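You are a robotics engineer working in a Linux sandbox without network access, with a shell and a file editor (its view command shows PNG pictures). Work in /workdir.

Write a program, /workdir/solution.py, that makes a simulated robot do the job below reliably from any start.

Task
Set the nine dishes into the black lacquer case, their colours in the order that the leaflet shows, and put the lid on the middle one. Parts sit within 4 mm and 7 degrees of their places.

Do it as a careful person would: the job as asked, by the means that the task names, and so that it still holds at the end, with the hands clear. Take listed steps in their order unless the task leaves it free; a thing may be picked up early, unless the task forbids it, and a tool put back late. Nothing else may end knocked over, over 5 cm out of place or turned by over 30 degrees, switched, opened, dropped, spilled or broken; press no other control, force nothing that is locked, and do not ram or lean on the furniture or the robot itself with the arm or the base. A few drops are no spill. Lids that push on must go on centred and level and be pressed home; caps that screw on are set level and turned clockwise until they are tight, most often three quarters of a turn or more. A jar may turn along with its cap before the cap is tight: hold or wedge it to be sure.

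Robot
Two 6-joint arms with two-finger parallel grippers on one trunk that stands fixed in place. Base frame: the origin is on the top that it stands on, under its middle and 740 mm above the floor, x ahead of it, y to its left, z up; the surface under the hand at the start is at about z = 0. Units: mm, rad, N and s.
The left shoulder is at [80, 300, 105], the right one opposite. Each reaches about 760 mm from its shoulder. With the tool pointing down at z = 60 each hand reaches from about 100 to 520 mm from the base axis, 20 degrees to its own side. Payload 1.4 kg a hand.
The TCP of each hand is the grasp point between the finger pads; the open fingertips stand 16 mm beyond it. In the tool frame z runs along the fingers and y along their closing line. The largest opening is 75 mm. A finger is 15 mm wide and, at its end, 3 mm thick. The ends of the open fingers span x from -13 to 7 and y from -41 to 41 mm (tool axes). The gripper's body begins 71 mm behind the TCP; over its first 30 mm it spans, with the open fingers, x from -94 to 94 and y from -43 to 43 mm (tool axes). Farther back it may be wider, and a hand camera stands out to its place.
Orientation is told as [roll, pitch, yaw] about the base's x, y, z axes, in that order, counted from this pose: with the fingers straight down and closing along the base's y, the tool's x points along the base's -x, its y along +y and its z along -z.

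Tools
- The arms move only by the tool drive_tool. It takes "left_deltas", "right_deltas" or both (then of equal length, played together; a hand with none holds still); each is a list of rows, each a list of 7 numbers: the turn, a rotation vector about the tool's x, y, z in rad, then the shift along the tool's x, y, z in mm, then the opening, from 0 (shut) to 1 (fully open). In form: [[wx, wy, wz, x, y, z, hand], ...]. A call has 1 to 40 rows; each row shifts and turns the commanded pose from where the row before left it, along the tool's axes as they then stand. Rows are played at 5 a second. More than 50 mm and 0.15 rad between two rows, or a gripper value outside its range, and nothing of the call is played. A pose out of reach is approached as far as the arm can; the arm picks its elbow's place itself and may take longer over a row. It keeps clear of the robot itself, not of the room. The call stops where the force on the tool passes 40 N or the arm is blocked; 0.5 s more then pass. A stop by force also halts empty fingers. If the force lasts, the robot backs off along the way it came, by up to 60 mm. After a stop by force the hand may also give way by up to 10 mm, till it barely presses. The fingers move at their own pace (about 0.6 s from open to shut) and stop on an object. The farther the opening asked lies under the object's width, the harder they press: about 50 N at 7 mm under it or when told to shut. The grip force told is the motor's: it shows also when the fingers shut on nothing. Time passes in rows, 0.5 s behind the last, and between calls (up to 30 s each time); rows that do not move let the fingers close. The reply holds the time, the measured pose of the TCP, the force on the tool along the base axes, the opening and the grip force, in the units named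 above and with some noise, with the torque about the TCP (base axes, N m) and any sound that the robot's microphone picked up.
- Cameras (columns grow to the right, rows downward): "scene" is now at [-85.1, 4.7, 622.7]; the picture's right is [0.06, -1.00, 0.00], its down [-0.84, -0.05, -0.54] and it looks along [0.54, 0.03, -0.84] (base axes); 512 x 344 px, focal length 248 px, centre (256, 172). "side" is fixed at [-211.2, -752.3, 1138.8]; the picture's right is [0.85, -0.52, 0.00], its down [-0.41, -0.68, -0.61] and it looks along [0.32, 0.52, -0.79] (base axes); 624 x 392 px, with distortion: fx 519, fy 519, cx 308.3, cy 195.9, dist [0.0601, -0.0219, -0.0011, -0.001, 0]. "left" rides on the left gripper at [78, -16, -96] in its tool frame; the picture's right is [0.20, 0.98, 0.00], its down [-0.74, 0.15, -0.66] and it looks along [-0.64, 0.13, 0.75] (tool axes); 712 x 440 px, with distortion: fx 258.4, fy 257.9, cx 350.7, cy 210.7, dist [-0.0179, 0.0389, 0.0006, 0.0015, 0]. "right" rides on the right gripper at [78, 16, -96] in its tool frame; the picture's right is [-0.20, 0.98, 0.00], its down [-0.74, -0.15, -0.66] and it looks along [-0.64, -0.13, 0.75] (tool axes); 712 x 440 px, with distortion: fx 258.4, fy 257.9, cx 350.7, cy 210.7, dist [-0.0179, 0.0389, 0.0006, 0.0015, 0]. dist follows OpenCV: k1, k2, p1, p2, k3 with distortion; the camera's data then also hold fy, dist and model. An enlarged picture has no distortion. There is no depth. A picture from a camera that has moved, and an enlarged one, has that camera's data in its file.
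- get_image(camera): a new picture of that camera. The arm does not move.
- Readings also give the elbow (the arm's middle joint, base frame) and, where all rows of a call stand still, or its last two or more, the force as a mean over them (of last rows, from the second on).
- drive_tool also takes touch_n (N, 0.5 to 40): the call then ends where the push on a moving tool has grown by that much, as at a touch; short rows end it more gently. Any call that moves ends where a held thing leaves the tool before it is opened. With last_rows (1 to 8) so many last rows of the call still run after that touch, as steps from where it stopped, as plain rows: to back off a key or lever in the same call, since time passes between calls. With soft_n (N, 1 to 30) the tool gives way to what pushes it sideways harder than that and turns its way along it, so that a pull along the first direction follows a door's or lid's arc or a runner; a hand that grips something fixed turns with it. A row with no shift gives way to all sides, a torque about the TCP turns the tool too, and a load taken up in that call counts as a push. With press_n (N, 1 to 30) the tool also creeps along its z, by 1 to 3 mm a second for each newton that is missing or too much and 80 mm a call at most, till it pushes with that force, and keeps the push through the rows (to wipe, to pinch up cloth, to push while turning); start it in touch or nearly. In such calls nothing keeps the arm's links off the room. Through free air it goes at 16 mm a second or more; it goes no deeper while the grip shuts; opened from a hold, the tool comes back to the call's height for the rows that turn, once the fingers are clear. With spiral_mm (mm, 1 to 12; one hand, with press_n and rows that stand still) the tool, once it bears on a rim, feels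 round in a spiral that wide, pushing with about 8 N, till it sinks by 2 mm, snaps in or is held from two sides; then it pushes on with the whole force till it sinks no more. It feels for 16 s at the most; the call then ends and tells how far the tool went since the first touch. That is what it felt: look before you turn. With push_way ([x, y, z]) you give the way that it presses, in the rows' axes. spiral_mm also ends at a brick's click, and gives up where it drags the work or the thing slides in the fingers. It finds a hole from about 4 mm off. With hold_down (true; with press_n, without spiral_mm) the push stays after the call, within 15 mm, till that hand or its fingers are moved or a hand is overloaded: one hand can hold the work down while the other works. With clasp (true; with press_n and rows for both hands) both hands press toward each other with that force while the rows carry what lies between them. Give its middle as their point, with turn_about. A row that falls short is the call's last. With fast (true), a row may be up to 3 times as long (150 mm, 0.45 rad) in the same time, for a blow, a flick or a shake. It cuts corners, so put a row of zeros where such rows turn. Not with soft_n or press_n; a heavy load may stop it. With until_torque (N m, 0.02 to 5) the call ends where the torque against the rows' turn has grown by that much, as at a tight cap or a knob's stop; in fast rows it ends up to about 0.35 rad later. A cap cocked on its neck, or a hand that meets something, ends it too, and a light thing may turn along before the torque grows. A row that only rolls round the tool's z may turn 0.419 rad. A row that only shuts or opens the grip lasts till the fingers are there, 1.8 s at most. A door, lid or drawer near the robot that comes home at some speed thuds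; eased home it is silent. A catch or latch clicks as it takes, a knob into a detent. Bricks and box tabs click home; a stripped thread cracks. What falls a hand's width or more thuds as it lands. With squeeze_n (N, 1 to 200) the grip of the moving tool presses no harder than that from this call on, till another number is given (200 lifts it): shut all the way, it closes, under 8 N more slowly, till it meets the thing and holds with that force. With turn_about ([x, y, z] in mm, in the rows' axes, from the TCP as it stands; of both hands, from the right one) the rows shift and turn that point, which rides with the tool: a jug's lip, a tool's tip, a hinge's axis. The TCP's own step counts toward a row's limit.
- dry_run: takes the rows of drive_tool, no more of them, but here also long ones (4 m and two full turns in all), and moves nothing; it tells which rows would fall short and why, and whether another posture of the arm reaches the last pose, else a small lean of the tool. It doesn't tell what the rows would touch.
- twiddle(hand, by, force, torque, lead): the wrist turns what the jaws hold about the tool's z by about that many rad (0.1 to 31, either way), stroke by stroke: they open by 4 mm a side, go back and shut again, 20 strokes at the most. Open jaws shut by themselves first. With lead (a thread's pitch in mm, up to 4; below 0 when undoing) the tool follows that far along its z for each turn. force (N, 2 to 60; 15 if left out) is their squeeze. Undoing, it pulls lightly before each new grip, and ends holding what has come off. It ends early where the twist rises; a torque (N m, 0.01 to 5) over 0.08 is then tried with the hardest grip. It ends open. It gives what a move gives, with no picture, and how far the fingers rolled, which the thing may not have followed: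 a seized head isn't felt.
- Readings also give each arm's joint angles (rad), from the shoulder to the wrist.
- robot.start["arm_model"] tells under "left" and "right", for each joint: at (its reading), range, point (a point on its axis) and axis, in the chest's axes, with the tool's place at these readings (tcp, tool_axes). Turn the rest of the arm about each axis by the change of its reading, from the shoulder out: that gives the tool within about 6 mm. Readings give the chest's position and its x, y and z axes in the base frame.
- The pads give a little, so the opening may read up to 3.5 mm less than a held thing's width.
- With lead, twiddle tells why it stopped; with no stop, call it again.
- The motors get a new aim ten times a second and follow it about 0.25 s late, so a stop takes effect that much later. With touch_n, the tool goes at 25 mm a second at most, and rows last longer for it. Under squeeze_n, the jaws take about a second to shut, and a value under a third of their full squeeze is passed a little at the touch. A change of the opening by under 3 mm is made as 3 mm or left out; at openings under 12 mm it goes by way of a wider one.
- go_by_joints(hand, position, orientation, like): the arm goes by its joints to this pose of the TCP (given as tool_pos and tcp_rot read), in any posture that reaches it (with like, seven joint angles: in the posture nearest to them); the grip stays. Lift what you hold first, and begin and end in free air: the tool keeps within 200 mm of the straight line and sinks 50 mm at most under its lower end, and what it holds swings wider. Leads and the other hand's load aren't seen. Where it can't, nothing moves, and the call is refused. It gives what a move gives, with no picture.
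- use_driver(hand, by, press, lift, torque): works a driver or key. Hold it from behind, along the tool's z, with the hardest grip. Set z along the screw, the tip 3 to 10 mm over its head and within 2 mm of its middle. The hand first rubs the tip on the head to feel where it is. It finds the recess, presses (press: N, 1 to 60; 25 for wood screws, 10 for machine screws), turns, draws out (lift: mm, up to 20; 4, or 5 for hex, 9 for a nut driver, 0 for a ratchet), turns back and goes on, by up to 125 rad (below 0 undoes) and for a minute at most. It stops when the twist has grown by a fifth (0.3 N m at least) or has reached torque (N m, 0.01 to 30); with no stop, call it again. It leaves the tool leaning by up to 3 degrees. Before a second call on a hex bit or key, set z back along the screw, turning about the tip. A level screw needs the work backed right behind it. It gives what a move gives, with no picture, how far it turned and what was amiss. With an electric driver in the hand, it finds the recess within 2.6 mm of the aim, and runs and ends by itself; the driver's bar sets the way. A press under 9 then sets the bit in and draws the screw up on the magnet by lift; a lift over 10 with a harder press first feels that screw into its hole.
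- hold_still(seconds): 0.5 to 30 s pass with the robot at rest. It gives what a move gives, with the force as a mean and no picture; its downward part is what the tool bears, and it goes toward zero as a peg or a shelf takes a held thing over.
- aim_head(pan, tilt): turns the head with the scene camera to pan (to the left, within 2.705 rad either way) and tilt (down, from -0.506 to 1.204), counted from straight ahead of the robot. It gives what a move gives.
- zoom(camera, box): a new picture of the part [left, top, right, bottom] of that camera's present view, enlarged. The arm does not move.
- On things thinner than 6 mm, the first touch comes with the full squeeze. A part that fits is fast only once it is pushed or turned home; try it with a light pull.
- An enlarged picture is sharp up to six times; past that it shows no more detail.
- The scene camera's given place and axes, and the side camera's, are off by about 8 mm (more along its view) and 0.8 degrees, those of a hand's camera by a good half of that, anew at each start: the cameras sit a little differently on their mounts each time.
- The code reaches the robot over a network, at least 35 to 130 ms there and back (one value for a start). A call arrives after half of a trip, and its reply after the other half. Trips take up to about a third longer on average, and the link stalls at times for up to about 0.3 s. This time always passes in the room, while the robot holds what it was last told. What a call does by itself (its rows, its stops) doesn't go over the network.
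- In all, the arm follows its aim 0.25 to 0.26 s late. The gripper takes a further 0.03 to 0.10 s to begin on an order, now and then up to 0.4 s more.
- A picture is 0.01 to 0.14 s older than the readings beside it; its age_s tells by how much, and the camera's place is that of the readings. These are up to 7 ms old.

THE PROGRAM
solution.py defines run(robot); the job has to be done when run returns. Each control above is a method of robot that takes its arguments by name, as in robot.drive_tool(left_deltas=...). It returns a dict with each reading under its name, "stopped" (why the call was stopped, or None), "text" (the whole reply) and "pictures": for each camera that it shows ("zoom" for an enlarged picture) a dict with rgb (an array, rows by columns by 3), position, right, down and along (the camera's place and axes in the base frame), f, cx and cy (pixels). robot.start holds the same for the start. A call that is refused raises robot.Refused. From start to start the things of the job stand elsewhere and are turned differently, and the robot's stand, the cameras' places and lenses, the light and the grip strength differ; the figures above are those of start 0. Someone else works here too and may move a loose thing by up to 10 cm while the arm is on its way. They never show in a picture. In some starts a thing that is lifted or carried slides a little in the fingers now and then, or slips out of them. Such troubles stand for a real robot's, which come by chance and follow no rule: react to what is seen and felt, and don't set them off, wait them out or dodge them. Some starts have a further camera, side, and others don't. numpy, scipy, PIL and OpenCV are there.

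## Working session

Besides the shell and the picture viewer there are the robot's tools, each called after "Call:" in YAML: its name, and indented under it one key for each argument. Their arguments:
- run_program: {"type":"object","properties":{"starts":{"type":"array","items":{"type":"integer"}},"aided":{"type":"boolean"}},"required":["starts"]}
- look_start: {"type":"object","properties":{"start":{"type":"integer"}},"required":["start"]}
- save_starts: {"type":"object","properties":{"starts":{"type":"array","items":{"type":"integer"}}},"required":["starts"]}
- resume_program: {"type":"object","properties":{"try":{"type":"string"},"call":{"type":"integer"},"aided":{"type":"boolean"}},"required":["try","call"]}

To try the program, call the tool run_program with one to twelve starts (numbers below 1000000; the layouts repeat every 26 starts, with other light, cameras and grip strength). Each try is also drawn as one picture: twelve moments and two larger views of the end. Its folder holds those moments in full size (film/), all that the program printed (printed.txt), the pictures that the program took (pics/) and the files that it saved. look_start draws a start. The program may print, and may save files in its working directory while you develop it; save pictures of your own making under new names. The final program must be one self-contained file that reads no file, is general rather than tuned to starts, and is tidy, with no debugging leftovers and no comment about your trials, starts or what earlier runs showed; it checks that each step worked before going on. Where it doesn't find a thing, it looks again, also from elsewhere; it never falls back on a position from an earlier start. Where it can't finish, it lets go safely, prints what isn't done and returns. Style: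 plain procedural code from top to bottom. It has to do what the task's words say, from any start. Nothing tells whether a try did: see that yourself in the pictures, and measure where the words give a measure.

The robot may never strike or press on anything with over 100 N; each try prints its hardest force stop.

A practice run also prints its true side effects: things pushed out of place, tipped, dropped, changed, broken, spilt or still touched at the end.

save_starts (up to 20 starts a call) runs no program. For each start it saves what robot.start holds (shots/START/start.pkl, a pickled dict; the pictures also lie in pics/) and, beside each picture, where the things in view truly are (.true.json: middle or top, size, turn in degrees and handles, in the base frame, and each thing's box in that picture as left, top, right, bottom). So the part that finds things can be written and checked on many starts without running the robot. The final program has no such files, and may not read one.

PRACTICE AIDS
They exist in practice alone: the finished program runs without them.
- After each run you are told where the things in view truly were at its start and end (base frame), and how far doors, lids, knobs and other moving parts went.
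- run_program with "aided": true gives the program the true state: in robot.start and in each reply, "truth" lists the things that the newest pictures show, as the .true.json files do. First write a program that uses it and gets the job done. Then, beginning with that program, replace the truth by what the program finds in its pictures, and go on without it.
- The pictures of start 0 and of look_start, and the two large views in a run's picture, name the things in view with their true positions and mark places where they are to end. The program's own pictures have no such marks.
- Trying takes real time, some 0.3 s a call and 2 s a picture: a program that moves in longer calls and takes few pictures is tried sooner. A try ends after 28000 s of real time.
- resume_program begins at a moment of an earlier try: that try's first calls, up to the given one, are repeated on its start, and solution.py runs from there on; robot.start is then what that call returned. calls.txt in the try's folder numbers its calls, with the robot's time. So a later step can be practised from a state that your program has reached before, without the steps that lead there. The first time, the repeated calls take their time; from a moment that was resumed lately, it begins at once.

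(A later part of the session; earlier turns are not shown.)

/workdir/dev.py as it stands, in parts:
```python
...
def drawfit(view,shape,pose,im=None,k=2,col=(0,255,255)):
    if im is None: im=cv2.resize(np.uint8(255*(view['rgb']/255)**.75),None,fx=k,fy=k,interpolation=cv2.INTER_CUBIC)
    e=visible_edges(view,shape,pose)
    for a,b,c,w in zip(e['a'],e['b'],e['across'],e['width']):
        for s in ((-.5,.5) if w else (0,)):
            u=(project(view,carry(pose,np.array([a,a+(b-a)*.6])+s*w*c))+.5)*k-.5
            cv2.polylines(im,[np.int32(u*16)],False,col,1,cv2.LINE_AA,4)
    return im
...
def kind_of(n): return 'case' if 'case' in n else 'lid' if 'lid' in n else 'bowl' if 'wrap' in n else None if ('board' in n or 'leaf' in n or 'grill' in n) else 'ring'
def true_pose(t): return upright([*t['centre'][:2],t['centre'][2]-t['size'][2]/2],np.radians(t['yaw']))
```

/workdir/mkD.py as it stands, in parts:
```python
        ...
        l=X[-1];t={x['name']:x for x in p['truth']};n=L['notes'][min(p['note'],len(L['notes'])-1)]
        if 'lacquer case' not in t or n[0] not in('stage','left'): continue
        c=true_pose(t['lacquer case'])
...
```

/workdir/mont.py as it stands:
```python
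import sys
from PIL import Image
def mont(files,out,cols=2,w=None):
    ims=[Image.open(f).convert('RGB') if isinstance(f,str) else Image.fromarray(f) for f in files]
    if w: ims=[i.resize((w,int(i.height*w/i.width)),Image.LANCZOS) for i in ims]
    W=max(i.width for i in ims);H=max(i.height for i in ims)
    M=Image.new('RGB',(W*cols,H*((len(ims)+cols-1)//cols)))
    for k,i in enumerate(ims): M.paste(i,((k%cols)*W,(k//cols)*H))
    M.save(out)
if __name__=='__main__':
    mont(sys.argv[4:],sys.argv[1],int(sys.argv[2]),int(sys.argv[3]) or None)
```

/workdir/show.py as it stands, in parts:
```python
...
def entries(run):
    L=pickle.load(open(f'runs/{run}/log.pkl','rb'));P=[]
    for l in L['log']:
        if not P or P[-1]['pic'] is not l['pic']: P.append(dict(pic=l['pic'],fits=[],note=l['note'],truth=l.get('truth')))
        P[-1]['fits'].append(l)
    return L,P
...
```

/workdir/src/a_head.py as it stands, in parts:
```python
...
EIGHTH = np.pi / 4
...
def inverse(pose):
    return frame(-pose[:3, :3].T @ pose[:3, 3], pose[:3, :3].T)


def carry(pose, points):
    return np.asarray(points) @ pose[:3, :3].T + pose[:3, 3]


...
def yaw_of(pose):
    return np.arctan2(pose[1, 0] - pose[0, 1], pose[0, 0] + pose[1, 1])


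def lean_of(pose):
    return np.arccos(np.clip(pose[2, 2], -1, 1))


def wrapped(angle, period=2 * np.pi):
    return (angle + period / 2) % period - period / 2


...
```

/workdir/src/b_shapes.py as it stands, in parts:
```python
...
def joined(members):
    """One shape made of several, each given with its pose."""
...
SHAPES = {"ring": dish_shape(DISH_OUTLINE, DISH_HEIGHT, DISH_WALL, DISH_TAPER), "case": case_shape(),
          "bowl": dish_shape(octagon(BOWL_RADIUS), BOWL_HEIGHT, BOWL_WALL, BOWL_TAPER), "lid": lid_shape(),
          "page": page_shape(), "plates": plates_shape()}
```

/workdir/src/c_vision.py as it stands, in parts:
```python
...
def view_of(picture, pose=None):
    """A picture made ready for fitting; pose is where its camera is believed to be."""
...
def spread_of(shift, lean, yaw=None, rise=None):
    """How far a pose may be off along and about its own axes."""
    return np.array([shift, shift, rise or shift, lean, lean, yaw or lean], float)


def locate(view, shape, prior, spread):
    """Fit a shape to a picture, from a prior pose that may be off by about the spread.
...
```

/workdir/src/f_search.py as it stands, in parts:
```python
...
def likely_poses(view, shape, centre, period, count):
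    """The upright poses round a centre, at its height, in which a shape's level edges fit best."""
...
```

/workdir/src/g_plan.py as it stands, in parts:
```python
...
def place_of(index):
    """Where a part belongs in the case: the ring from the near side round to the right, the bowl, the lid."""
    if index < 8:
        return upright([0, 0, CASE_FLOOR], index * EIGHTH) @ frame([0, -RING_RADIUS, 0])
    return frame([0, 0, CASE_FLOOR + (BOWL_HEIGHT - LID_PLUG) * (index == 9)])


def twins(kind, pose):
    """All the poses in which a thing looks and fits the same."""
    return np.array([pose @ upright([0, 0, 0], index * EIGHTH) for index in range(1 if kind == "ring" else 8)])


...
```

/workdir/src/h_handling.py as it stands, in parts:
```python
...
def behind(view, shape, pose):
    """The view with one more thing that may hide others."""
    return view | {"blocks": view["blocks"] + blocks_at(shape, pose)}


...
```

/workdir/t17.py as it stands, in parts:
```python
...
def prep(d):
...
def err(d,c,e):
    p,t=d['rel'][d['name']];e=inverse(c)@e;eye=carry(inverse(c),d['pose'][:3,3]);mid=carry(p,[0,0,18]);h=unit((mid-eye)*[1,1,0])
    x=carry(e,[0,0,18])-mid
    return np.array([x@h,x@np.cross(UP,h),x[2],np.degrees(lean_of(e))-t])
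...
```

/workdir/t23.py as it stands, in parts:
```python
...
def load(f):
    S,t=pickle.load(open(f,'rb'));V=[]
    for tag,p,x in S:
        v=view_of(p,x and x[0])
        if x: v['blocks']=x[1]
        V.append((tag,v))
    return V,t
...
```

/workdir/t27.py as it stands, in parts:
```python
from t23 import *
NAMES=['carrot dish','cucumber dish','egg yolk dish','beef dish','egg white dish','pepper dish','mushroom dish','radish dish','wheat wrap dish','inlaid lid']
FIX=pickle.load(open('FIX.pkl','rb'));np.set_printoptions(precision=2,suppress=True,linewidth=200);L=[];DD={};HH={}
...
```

```bash
cd /workdir && cat > t28.py <<'E'
from dev import *
NAMES=['carrot dish','cucumber dish','egg yolk dish','beef dish','egg white dish','pepper dish','mushroom dish','radish dish','wheat wrap dish','inlaid lid']
np.set_printoptions(precision=1,suppress=True,linewidth=200);R={};ims=[]
for run in sorted(glob.glob('runs/011_*')):
    L=pickle.load(open(run+'/log.pkl','rb'))
    for nt in L['notes']:
        if nt[0]!='zoom': continue
        v=view_of(nt[1]);t={x['name']:x for x in nt[2]};C=true_pose(t['lacquer case'])
        rel={m:inverse(C)@true_pose(t[m]) for m in NAMES if m in t and np.hypot(*(np.array(t[m]['centre'][:2])-C[:2,3]))<100}
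        if not rel: continue
        nom={m:place_of(NAMES.index(m)) for m in rel}
        comp=joined([(SHAPES['case'],np.eye(4))]+[(SHAPES[kind_of(m)],p) for m,p in nom.items()])
        c=likely_poses(v,comp,C[:3,3],EIGHTH,1)[0];c=min(twins('case',c),key=lambda p:abs(wrapped(yaw_of(p)-yaw_of(C))))
        c,qq,_=locate(v,comp,c,spread_of(6,.02,.04,10))
        w=v
        for m,p in nom.items(): w=behind(w,SHAPES[kind_of(m)],c@p)
        c,qc,cov=locate(w,SHAPES['case'],c,spread_of(3,.01,.02,5))
        for m in rel:
            k=kind_of(m);w=behind(v,SHAPES['case'],c)
            for o,p in nom.items():
                if o!=m and not(k=='lid' and 'wrap' in o): w=behind(w,SHAPES[kind_of(o)],c@p)
            e,q,_=locate(w,SHAPES[k],c@nom[m],spread_of(2.5,.04,.04,3))
            top=np.array([0,0,{'ring':36,'bowl':48,'lid':12}[k]]);ray=carry(inverse(c),v['pose'][:3,3]);x=carry(inverse(c)@e,top);dz=x[2]-top[2]-nom[m][2,3]
            x=x+(x-ray)*(-dz)/(x-ray)[2]
            R.setdefault((run[9:],m,t[m]['tilt']>0),[]).append(np.r_[(x-rel[m][:3,3])[:2],dz,np.degrees(lean_of(inverse(c)@e)),t[m]['tilt'],np.linalg.norm((rel[m]-nom[m])[:2,3]),q*10,qc*10,qq*10])
    im=drawfit(v,comp,c);ims.append(im)
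for k,r in R.items(): print(k[0],k[1][:6].ljust(6),len(r),np.mean(r,0),np.std(r,0)[:4])
A=np.concatenate(list(R.values()));print(A.mean(0),A.std(0))
mont(ims,'m1.png',2,960)
E
python t28.py
```

```text
start12 carrot 10 [-0.5 -0.8  0.9  1.   0.   1.6  9.1  9.6  9.5] [0.1 0.3 0.2 0.2]
start12 cucumb 9 [-0.1 -1.7 -0.1  0.3  0.   1.2  9.1  9.6  9.4] [0.1 0.1 0.2 0.2]
start12 egg yo 8 [ 0.1 -1.2  0.3  0.5  0.   0.4  9.1  9.5  9.4] [0.1 0.3 0.4 0.3]
start12 beef d 7 [-0.1  0.1 -0.9  0.7  0.   2.4  8.8  9.5  9.3] [2.  1.6 1.2 0.2]
start12 egg wh 6 [-0.   1.4  1.4  1.5  3.   2.4  9.1  9.5  9.3] [0.1 0.9 1.  0.2]
start12 pepper 5 [ 0.4 -0.4 -1.7  0.8  0.   2.2  9.1  9.4  9.3] [0.3 0.8 0.8 0.3]
start12 mushro 1 [-1.2  3.1 -0.7  1.6  3.   4.1  9.2  9.4  9.5] [0. 0. 0. 0.]
start12 mushro 3 [ 0.3 -0.1 -3.   1.3  0.   1.8  9.1  9.4  9.1] [0.1 0.  0.4 0.1]
start12 radish 3 [ 0.5 -1.   0.3  0.9  0.   1.7  8.8  9.4  9.1] [0.  0.  0.1 0. ]
start12 wheat  2 [-1.6  0.4  0.4  1.4  0.   2.6  7.   9.4  9. ] [1.5 1.3 0.2 0.7]
start12 inlaid 1 [ 0.5 -0.1 -2.8  0.5  0.   3.2  9.5  9.4  8.6] [0. 0. 0. 0.]
start21 carrot 14 [-1.3  0.4  0.8  0.9  3.   4.5  9.1  9.5  9.2] [0.1 0.5 0.5 0.3]
start21 cucumb 13 [-0.4 -1.2  0.1  1.9  0.   0.9  9.1  9.5  9.2] [0.8 0.5 1.  1. ]
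start21 egg yo 11 [ 0.3 -0.7  0.1  0.6  0.   0.8  9.1  9.5  9.1] [0.  0.1 0.3 0.2]
start21 beef d 10 [ 0.7 -0.1 -0.   0.9  0.   0.7  9.2  9.4  9.1] [0.4 0.3 0.4 0.2]
start21 egg wh 8 [1.8 2.9 1.9 1.2 3.  5.4 9.1 9.4 9. ] [0.2 0.3 0.5 0.1]
start21 pepper 6 [ 0.3  0.6 -0.6  1.   0.   3.   9.2  9.5  9.1] [0.2 0.3 0.5 0.2]
start21 mushro 4 [ 0.2  0.4 -1.5  0.3  0.   2.3  9.2  9.4  9.1] [0.1 0.3 0.4 0.2]
start21 radish 3 [-0.1 -0.6 -0.8  1.1  0.   0.7  9.1  9.4  9.1] [0.1 0.3 0.1 0.1]
start21 wheat  2 [-0.2  0.4  2.   2.7  0.   1.2  7.3  9.4  9. ] [0.2 1.1 1.3 1.6]
start21 inlaid 1 [-0.2  0.1 -1.1  0.2  0.   2.   9.3  9.4  8.7] [0. 0. 0. 0.]
start3 carrot 10 [-0.8 -1.5 -1.   1.2  0.   2.2  9.1  9.6  9.8] [0.2 0.3 0.7 0.2]
start3 cucumb 9 [ 0.1 -1.2 -0.8  0.6  0.   0.7  9.1  9.6  9.8] [0.  0.1 0.2 0.1]
start3 egg yo 8 [-0.2 -1.7 -0.1  0.4  0.   0.   9.1  9.5  9.8] [0.  0.2 0.5 0.2]
start3 beef d 7 [ 0.2  0.4 -1.   1.8  3.   1.5  9.2  9.5  9.7] [0.1 0.3 0.6 0.3]
start3 egg wh 6 [-0.2 -1.3 -0.3  0.6  0.   1.   9.1  9.5  9.7] [0.2 0.6 0.7 0.3]
start3 pepper 5 [ 0.1 -1.4 -1.   0.8  0.   0.5  9.1  9.5  9.7] [0.2 0.6 0.6 0.3]
start3 mushro 4 [-0.4 -0.8 -1.9  0.3  0.   2.2  9.2  9.4  9.7] [0.  0.4 0.3 0.1]
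start3 radish 3 [-0.7 -1.1  0.3  1.2  0.   0.5  9.1  9.4  9.6] [0.  0.1 0.  0.1]
start3 wheat  2 [-0.8  0.3  2.2  2.5  0.   1.4  7.1  9.4  9.5] [0.4 1.2 1.9 2.1]
start3 inlaid 1 [-0.7 -0.3 -1.8  0.9  0.   2.2  9.3  9.4  9.1] [0. 0. 0. 0.]
start9 carrot 6 [ 0.1 -1.   0.2  0.6  0.   1.1  9.1  9.7  9.5] [0.2 0.2 0.4 0.2]
start9 cucumb 5 [ 1.8  0.5 -1.9  1.7  3.   5.   9.2  9.7  9.5] [0.1 0.2 0.2 0.1]
start9 egg yo 4 [ 1.6  1.2 -3.1  1.8  3.   5.4  9.1  9.6  9.4] [0.  0.1 0.3 0.2]
start9 beef d 3 [-0.2  2.3 -1.3  1.8  3.   4.5  9.2  9.6  9.4] [0.  0.3 0.3 0.2]
start9 egg wh 2 [-0.9  1.9  1.7  1.5  3.   3.4  9.2  9.5  9.2] [0.  0.4 0.4 0.1]
start9 pepper 1 [-0.5  2.9 -0.5  1.8  3.   3.4  9.3  9.4  9.2] [0. 0. 0. 0.]
[-0.  -0.3 -0.2  1.   0.8  2.   9.1  9.5  9.4] [0.9 1.3 1.3 0.7 1.3 1.5 0.5 0.2 0.4]
```

View /workdir/m1.png

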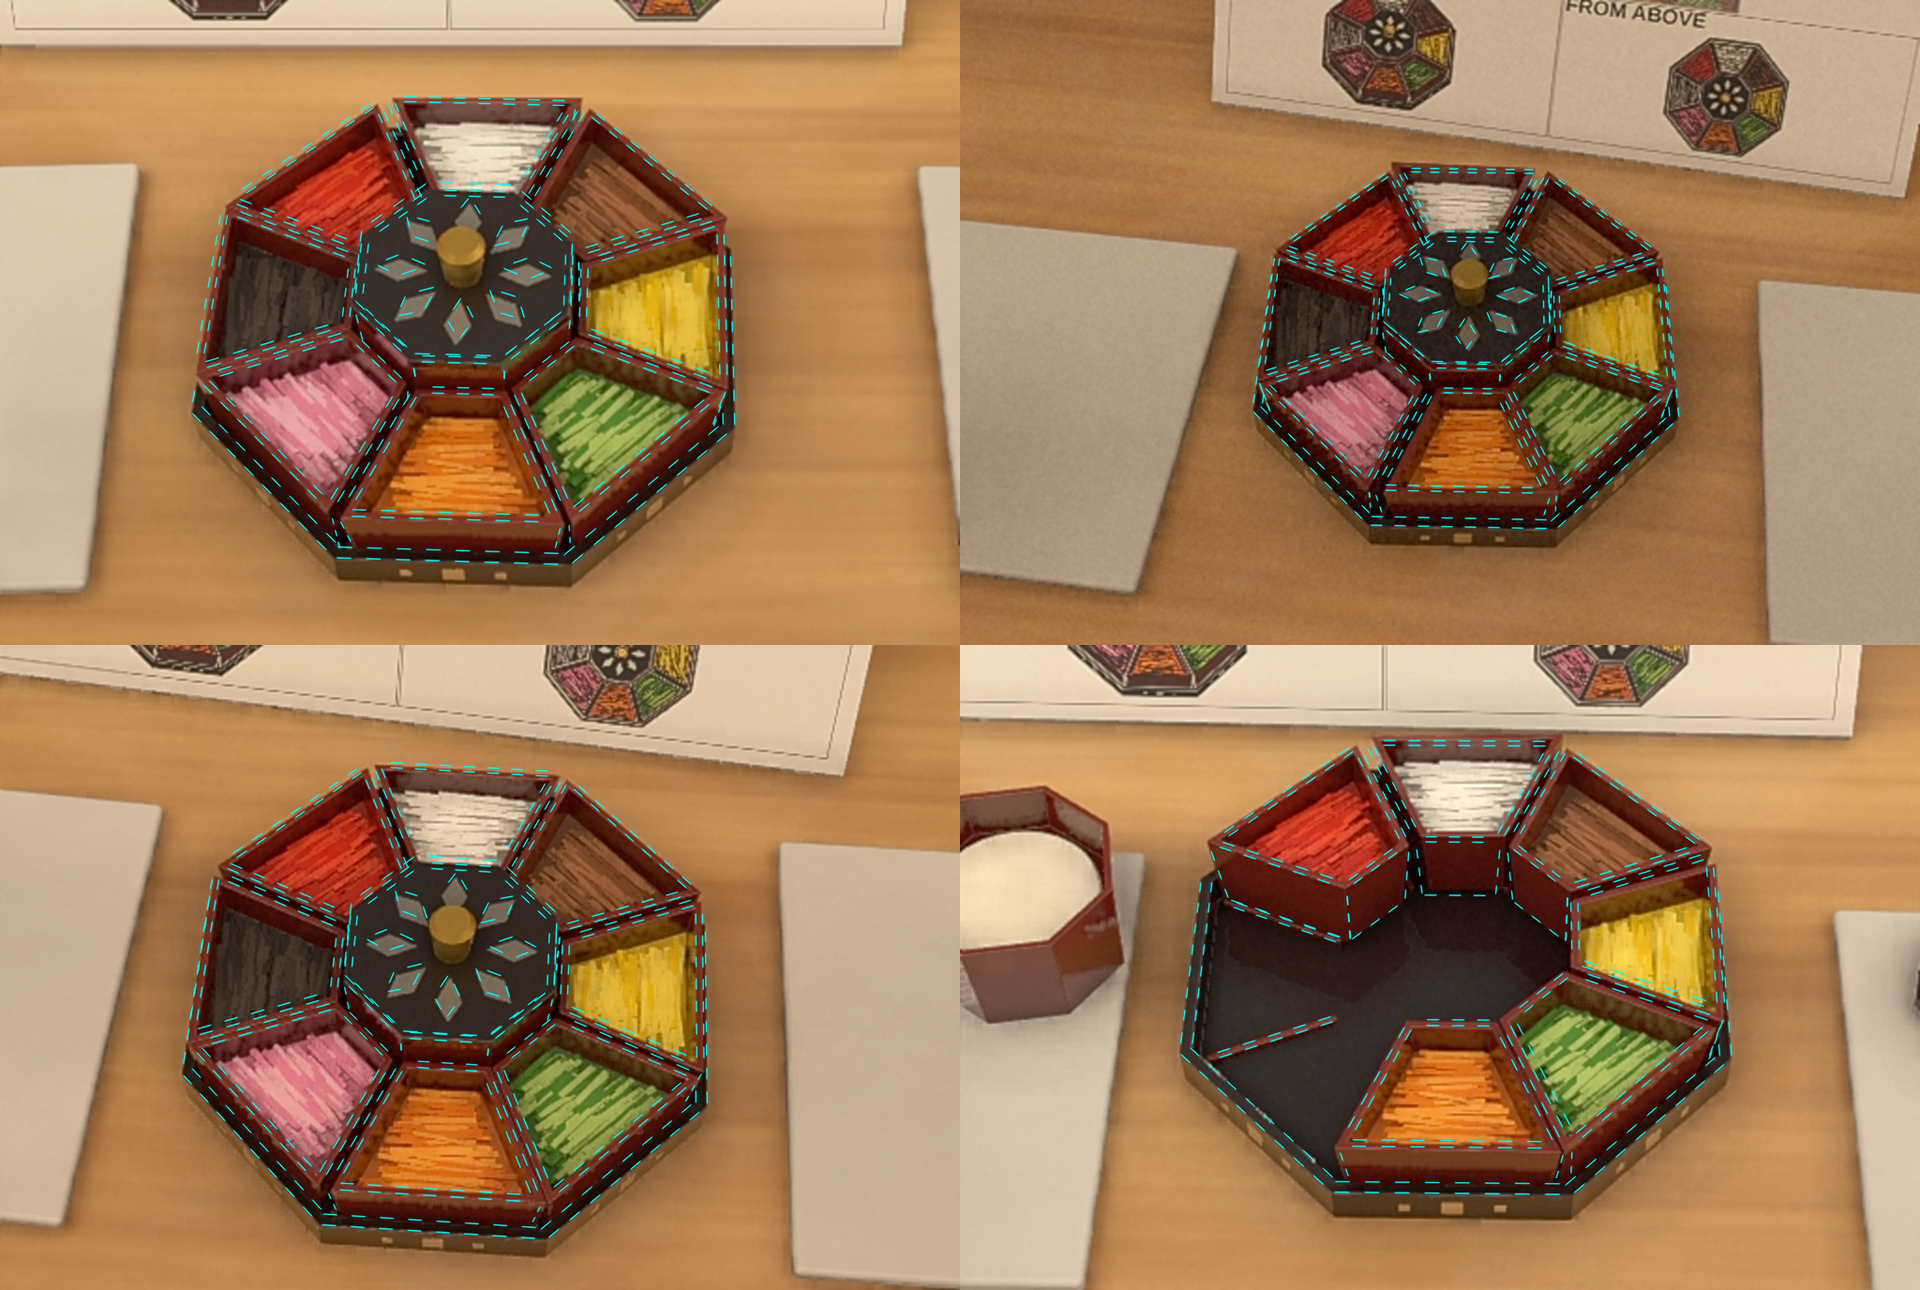

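```bash
cd /workdir && cat > t29.py <<'E'
import os;os.environ['OMP_NUM_THREADS']='1';os.environ['OPENBLAS_NUM_THREADS']='1'
from t17 import *
from multiprocessing import Pool
cv2.setNumThreads(1)
X=[d for d in D if kind_of(d['name'])=='ring']
PRE=[prep(d) for d in X]
def one(a):
    sp,home=a;R={'stage':[],'left':[]};key=None
    for d,(w,c) in zip(X,PRE):
        if d['stage']=='left':
            e,q,cov=locate(w,SHAPES['ring'],c@last,np.array(home));R['left'].append(err(d,c,e));continue
        if key!=(d['run'],d['name']): key=(d['run'],d['name']);g=inverse(d['pose'])@d['own']
        e,q,cov=locate(w,SHAPES['ring'],d['pose']@g,np.array(sp));g=inverse(d['pose'])@e;last=inverse(c)@e
        if d['above']<20: R['stage'].append(err(d,c,e))
    np.set_printoptions(precision=2)
    return f"{a} "+' | '.join(f"{k} {np.median(r,0)} rms {np.sqrt(np.mean(np.square(r),0))} max {np.abs(r).max(0)[:3]}" for k,r in R.items())
for s in Pool(2).imap(one,[([.3,.2,.3,.005,.005,.005],[1,1,1,.02,.02,.02]),([.7,.3,.7,.01,.015,.01],[1.5,1.5,1,.03,.03,.03]),([1.5,.7,1.5,.03,.03,.015],[2,2,2,.03,.03,.03]),([2.5,.8,2.5,.03,.05,.03],[2,2,2,.05,.05,.03]),([4,1,4,.04,.08,.04],[4,4,4,.08,.08,.08]),([1,.3,1,.015,.04,.01],[2,2,1,.05,.05,.03])]): print(s)
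E
python t29.py
```

```text
([0.3, 0.2, 0.3, 0.005, 0.005, 0.005], [1, 1, 1, 0.02, 0.02, 0.02]) stage [ 0.77 -0.01 -0.81 -0.04] rms [1.7  0.99 1.52 1.19] max [4.59 3.73 4.23] | left [ 0.33 -0.07 -0.24  0.33] rms [1.35 0.67 0.96 1.14] max [4.54 1.73 3.15]
([0.7, 0.3, 0.7, 0.01, 0.015, 0.01], [1.5, 1.5, 1, 0.03, 0.03, 0.03]) stage [ 0.56  0.04 -0.36 -0.15] rms [1.71 0.91 1.08 0.67] max [5.25 3.34 3.58] | left [-0.06 -0.08  0.1   0.32] rms [0.87 0.53 0.73 0.93] max [2.97 1.17 2.3 ]
([1.5, 0.7, 1.5, 0.03, 0.03, 0.015], [2, 2, 2, 0.03, 0.03, 0.03]) stage [ 0.3  -0.02 -0.17  0.03] rms [1.34 0.82 0.92 0.57] max [5.48 3.28 3.55] | left [-0.19 -0.09  0.23  0.41] rms [0.62 0.51 0.57 0.83] max [1.4  0.95 1.44]
([2.5, 0.8, 2.5, 0.03, 0.05, 0.03], [2, 2, 2, 0.05, 0.05, 0.03]) stage [ 0.31 -0.03 -0.12  0.12] rms [1.73 0.83 1.24 0.67] max [7.36 3.39 5.14] | left [-0.3  -0.07  0.22  0.45] rms [0.72 0.54 0.81 1.11] max [2.16 1.15 3.28]
([4, 1, 4, 0.04, 0.08, 0.04], [4, 4, 4, 0.08, 0.08, 0.08]) stage [ 0.3  -0.01 -0.12  0.14] rms [1.79 0.82 1.33 0.84] max [7.43 3.45 6.63] | left [-0.3  -0.05  0.2   0.49] rms [0.66 0.48 0.6  1.  ] max [1.36 0.92 1.36]
([1, 0.3, 1, 0.015, 0.04, 0.01], [2, 2, 1, 0.05, 0.05, 0.03]) stage [ 0.39  0.05 -0.17 -0.06] rms [1.84 0.87 1.1  0.67] max [7.03 3.28 3.82] | left [-0.16 -0.07  0.22  0.39] rms [0.65 0.51 0.6  0.9 ] max [1.6  0.94 1.24]
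```

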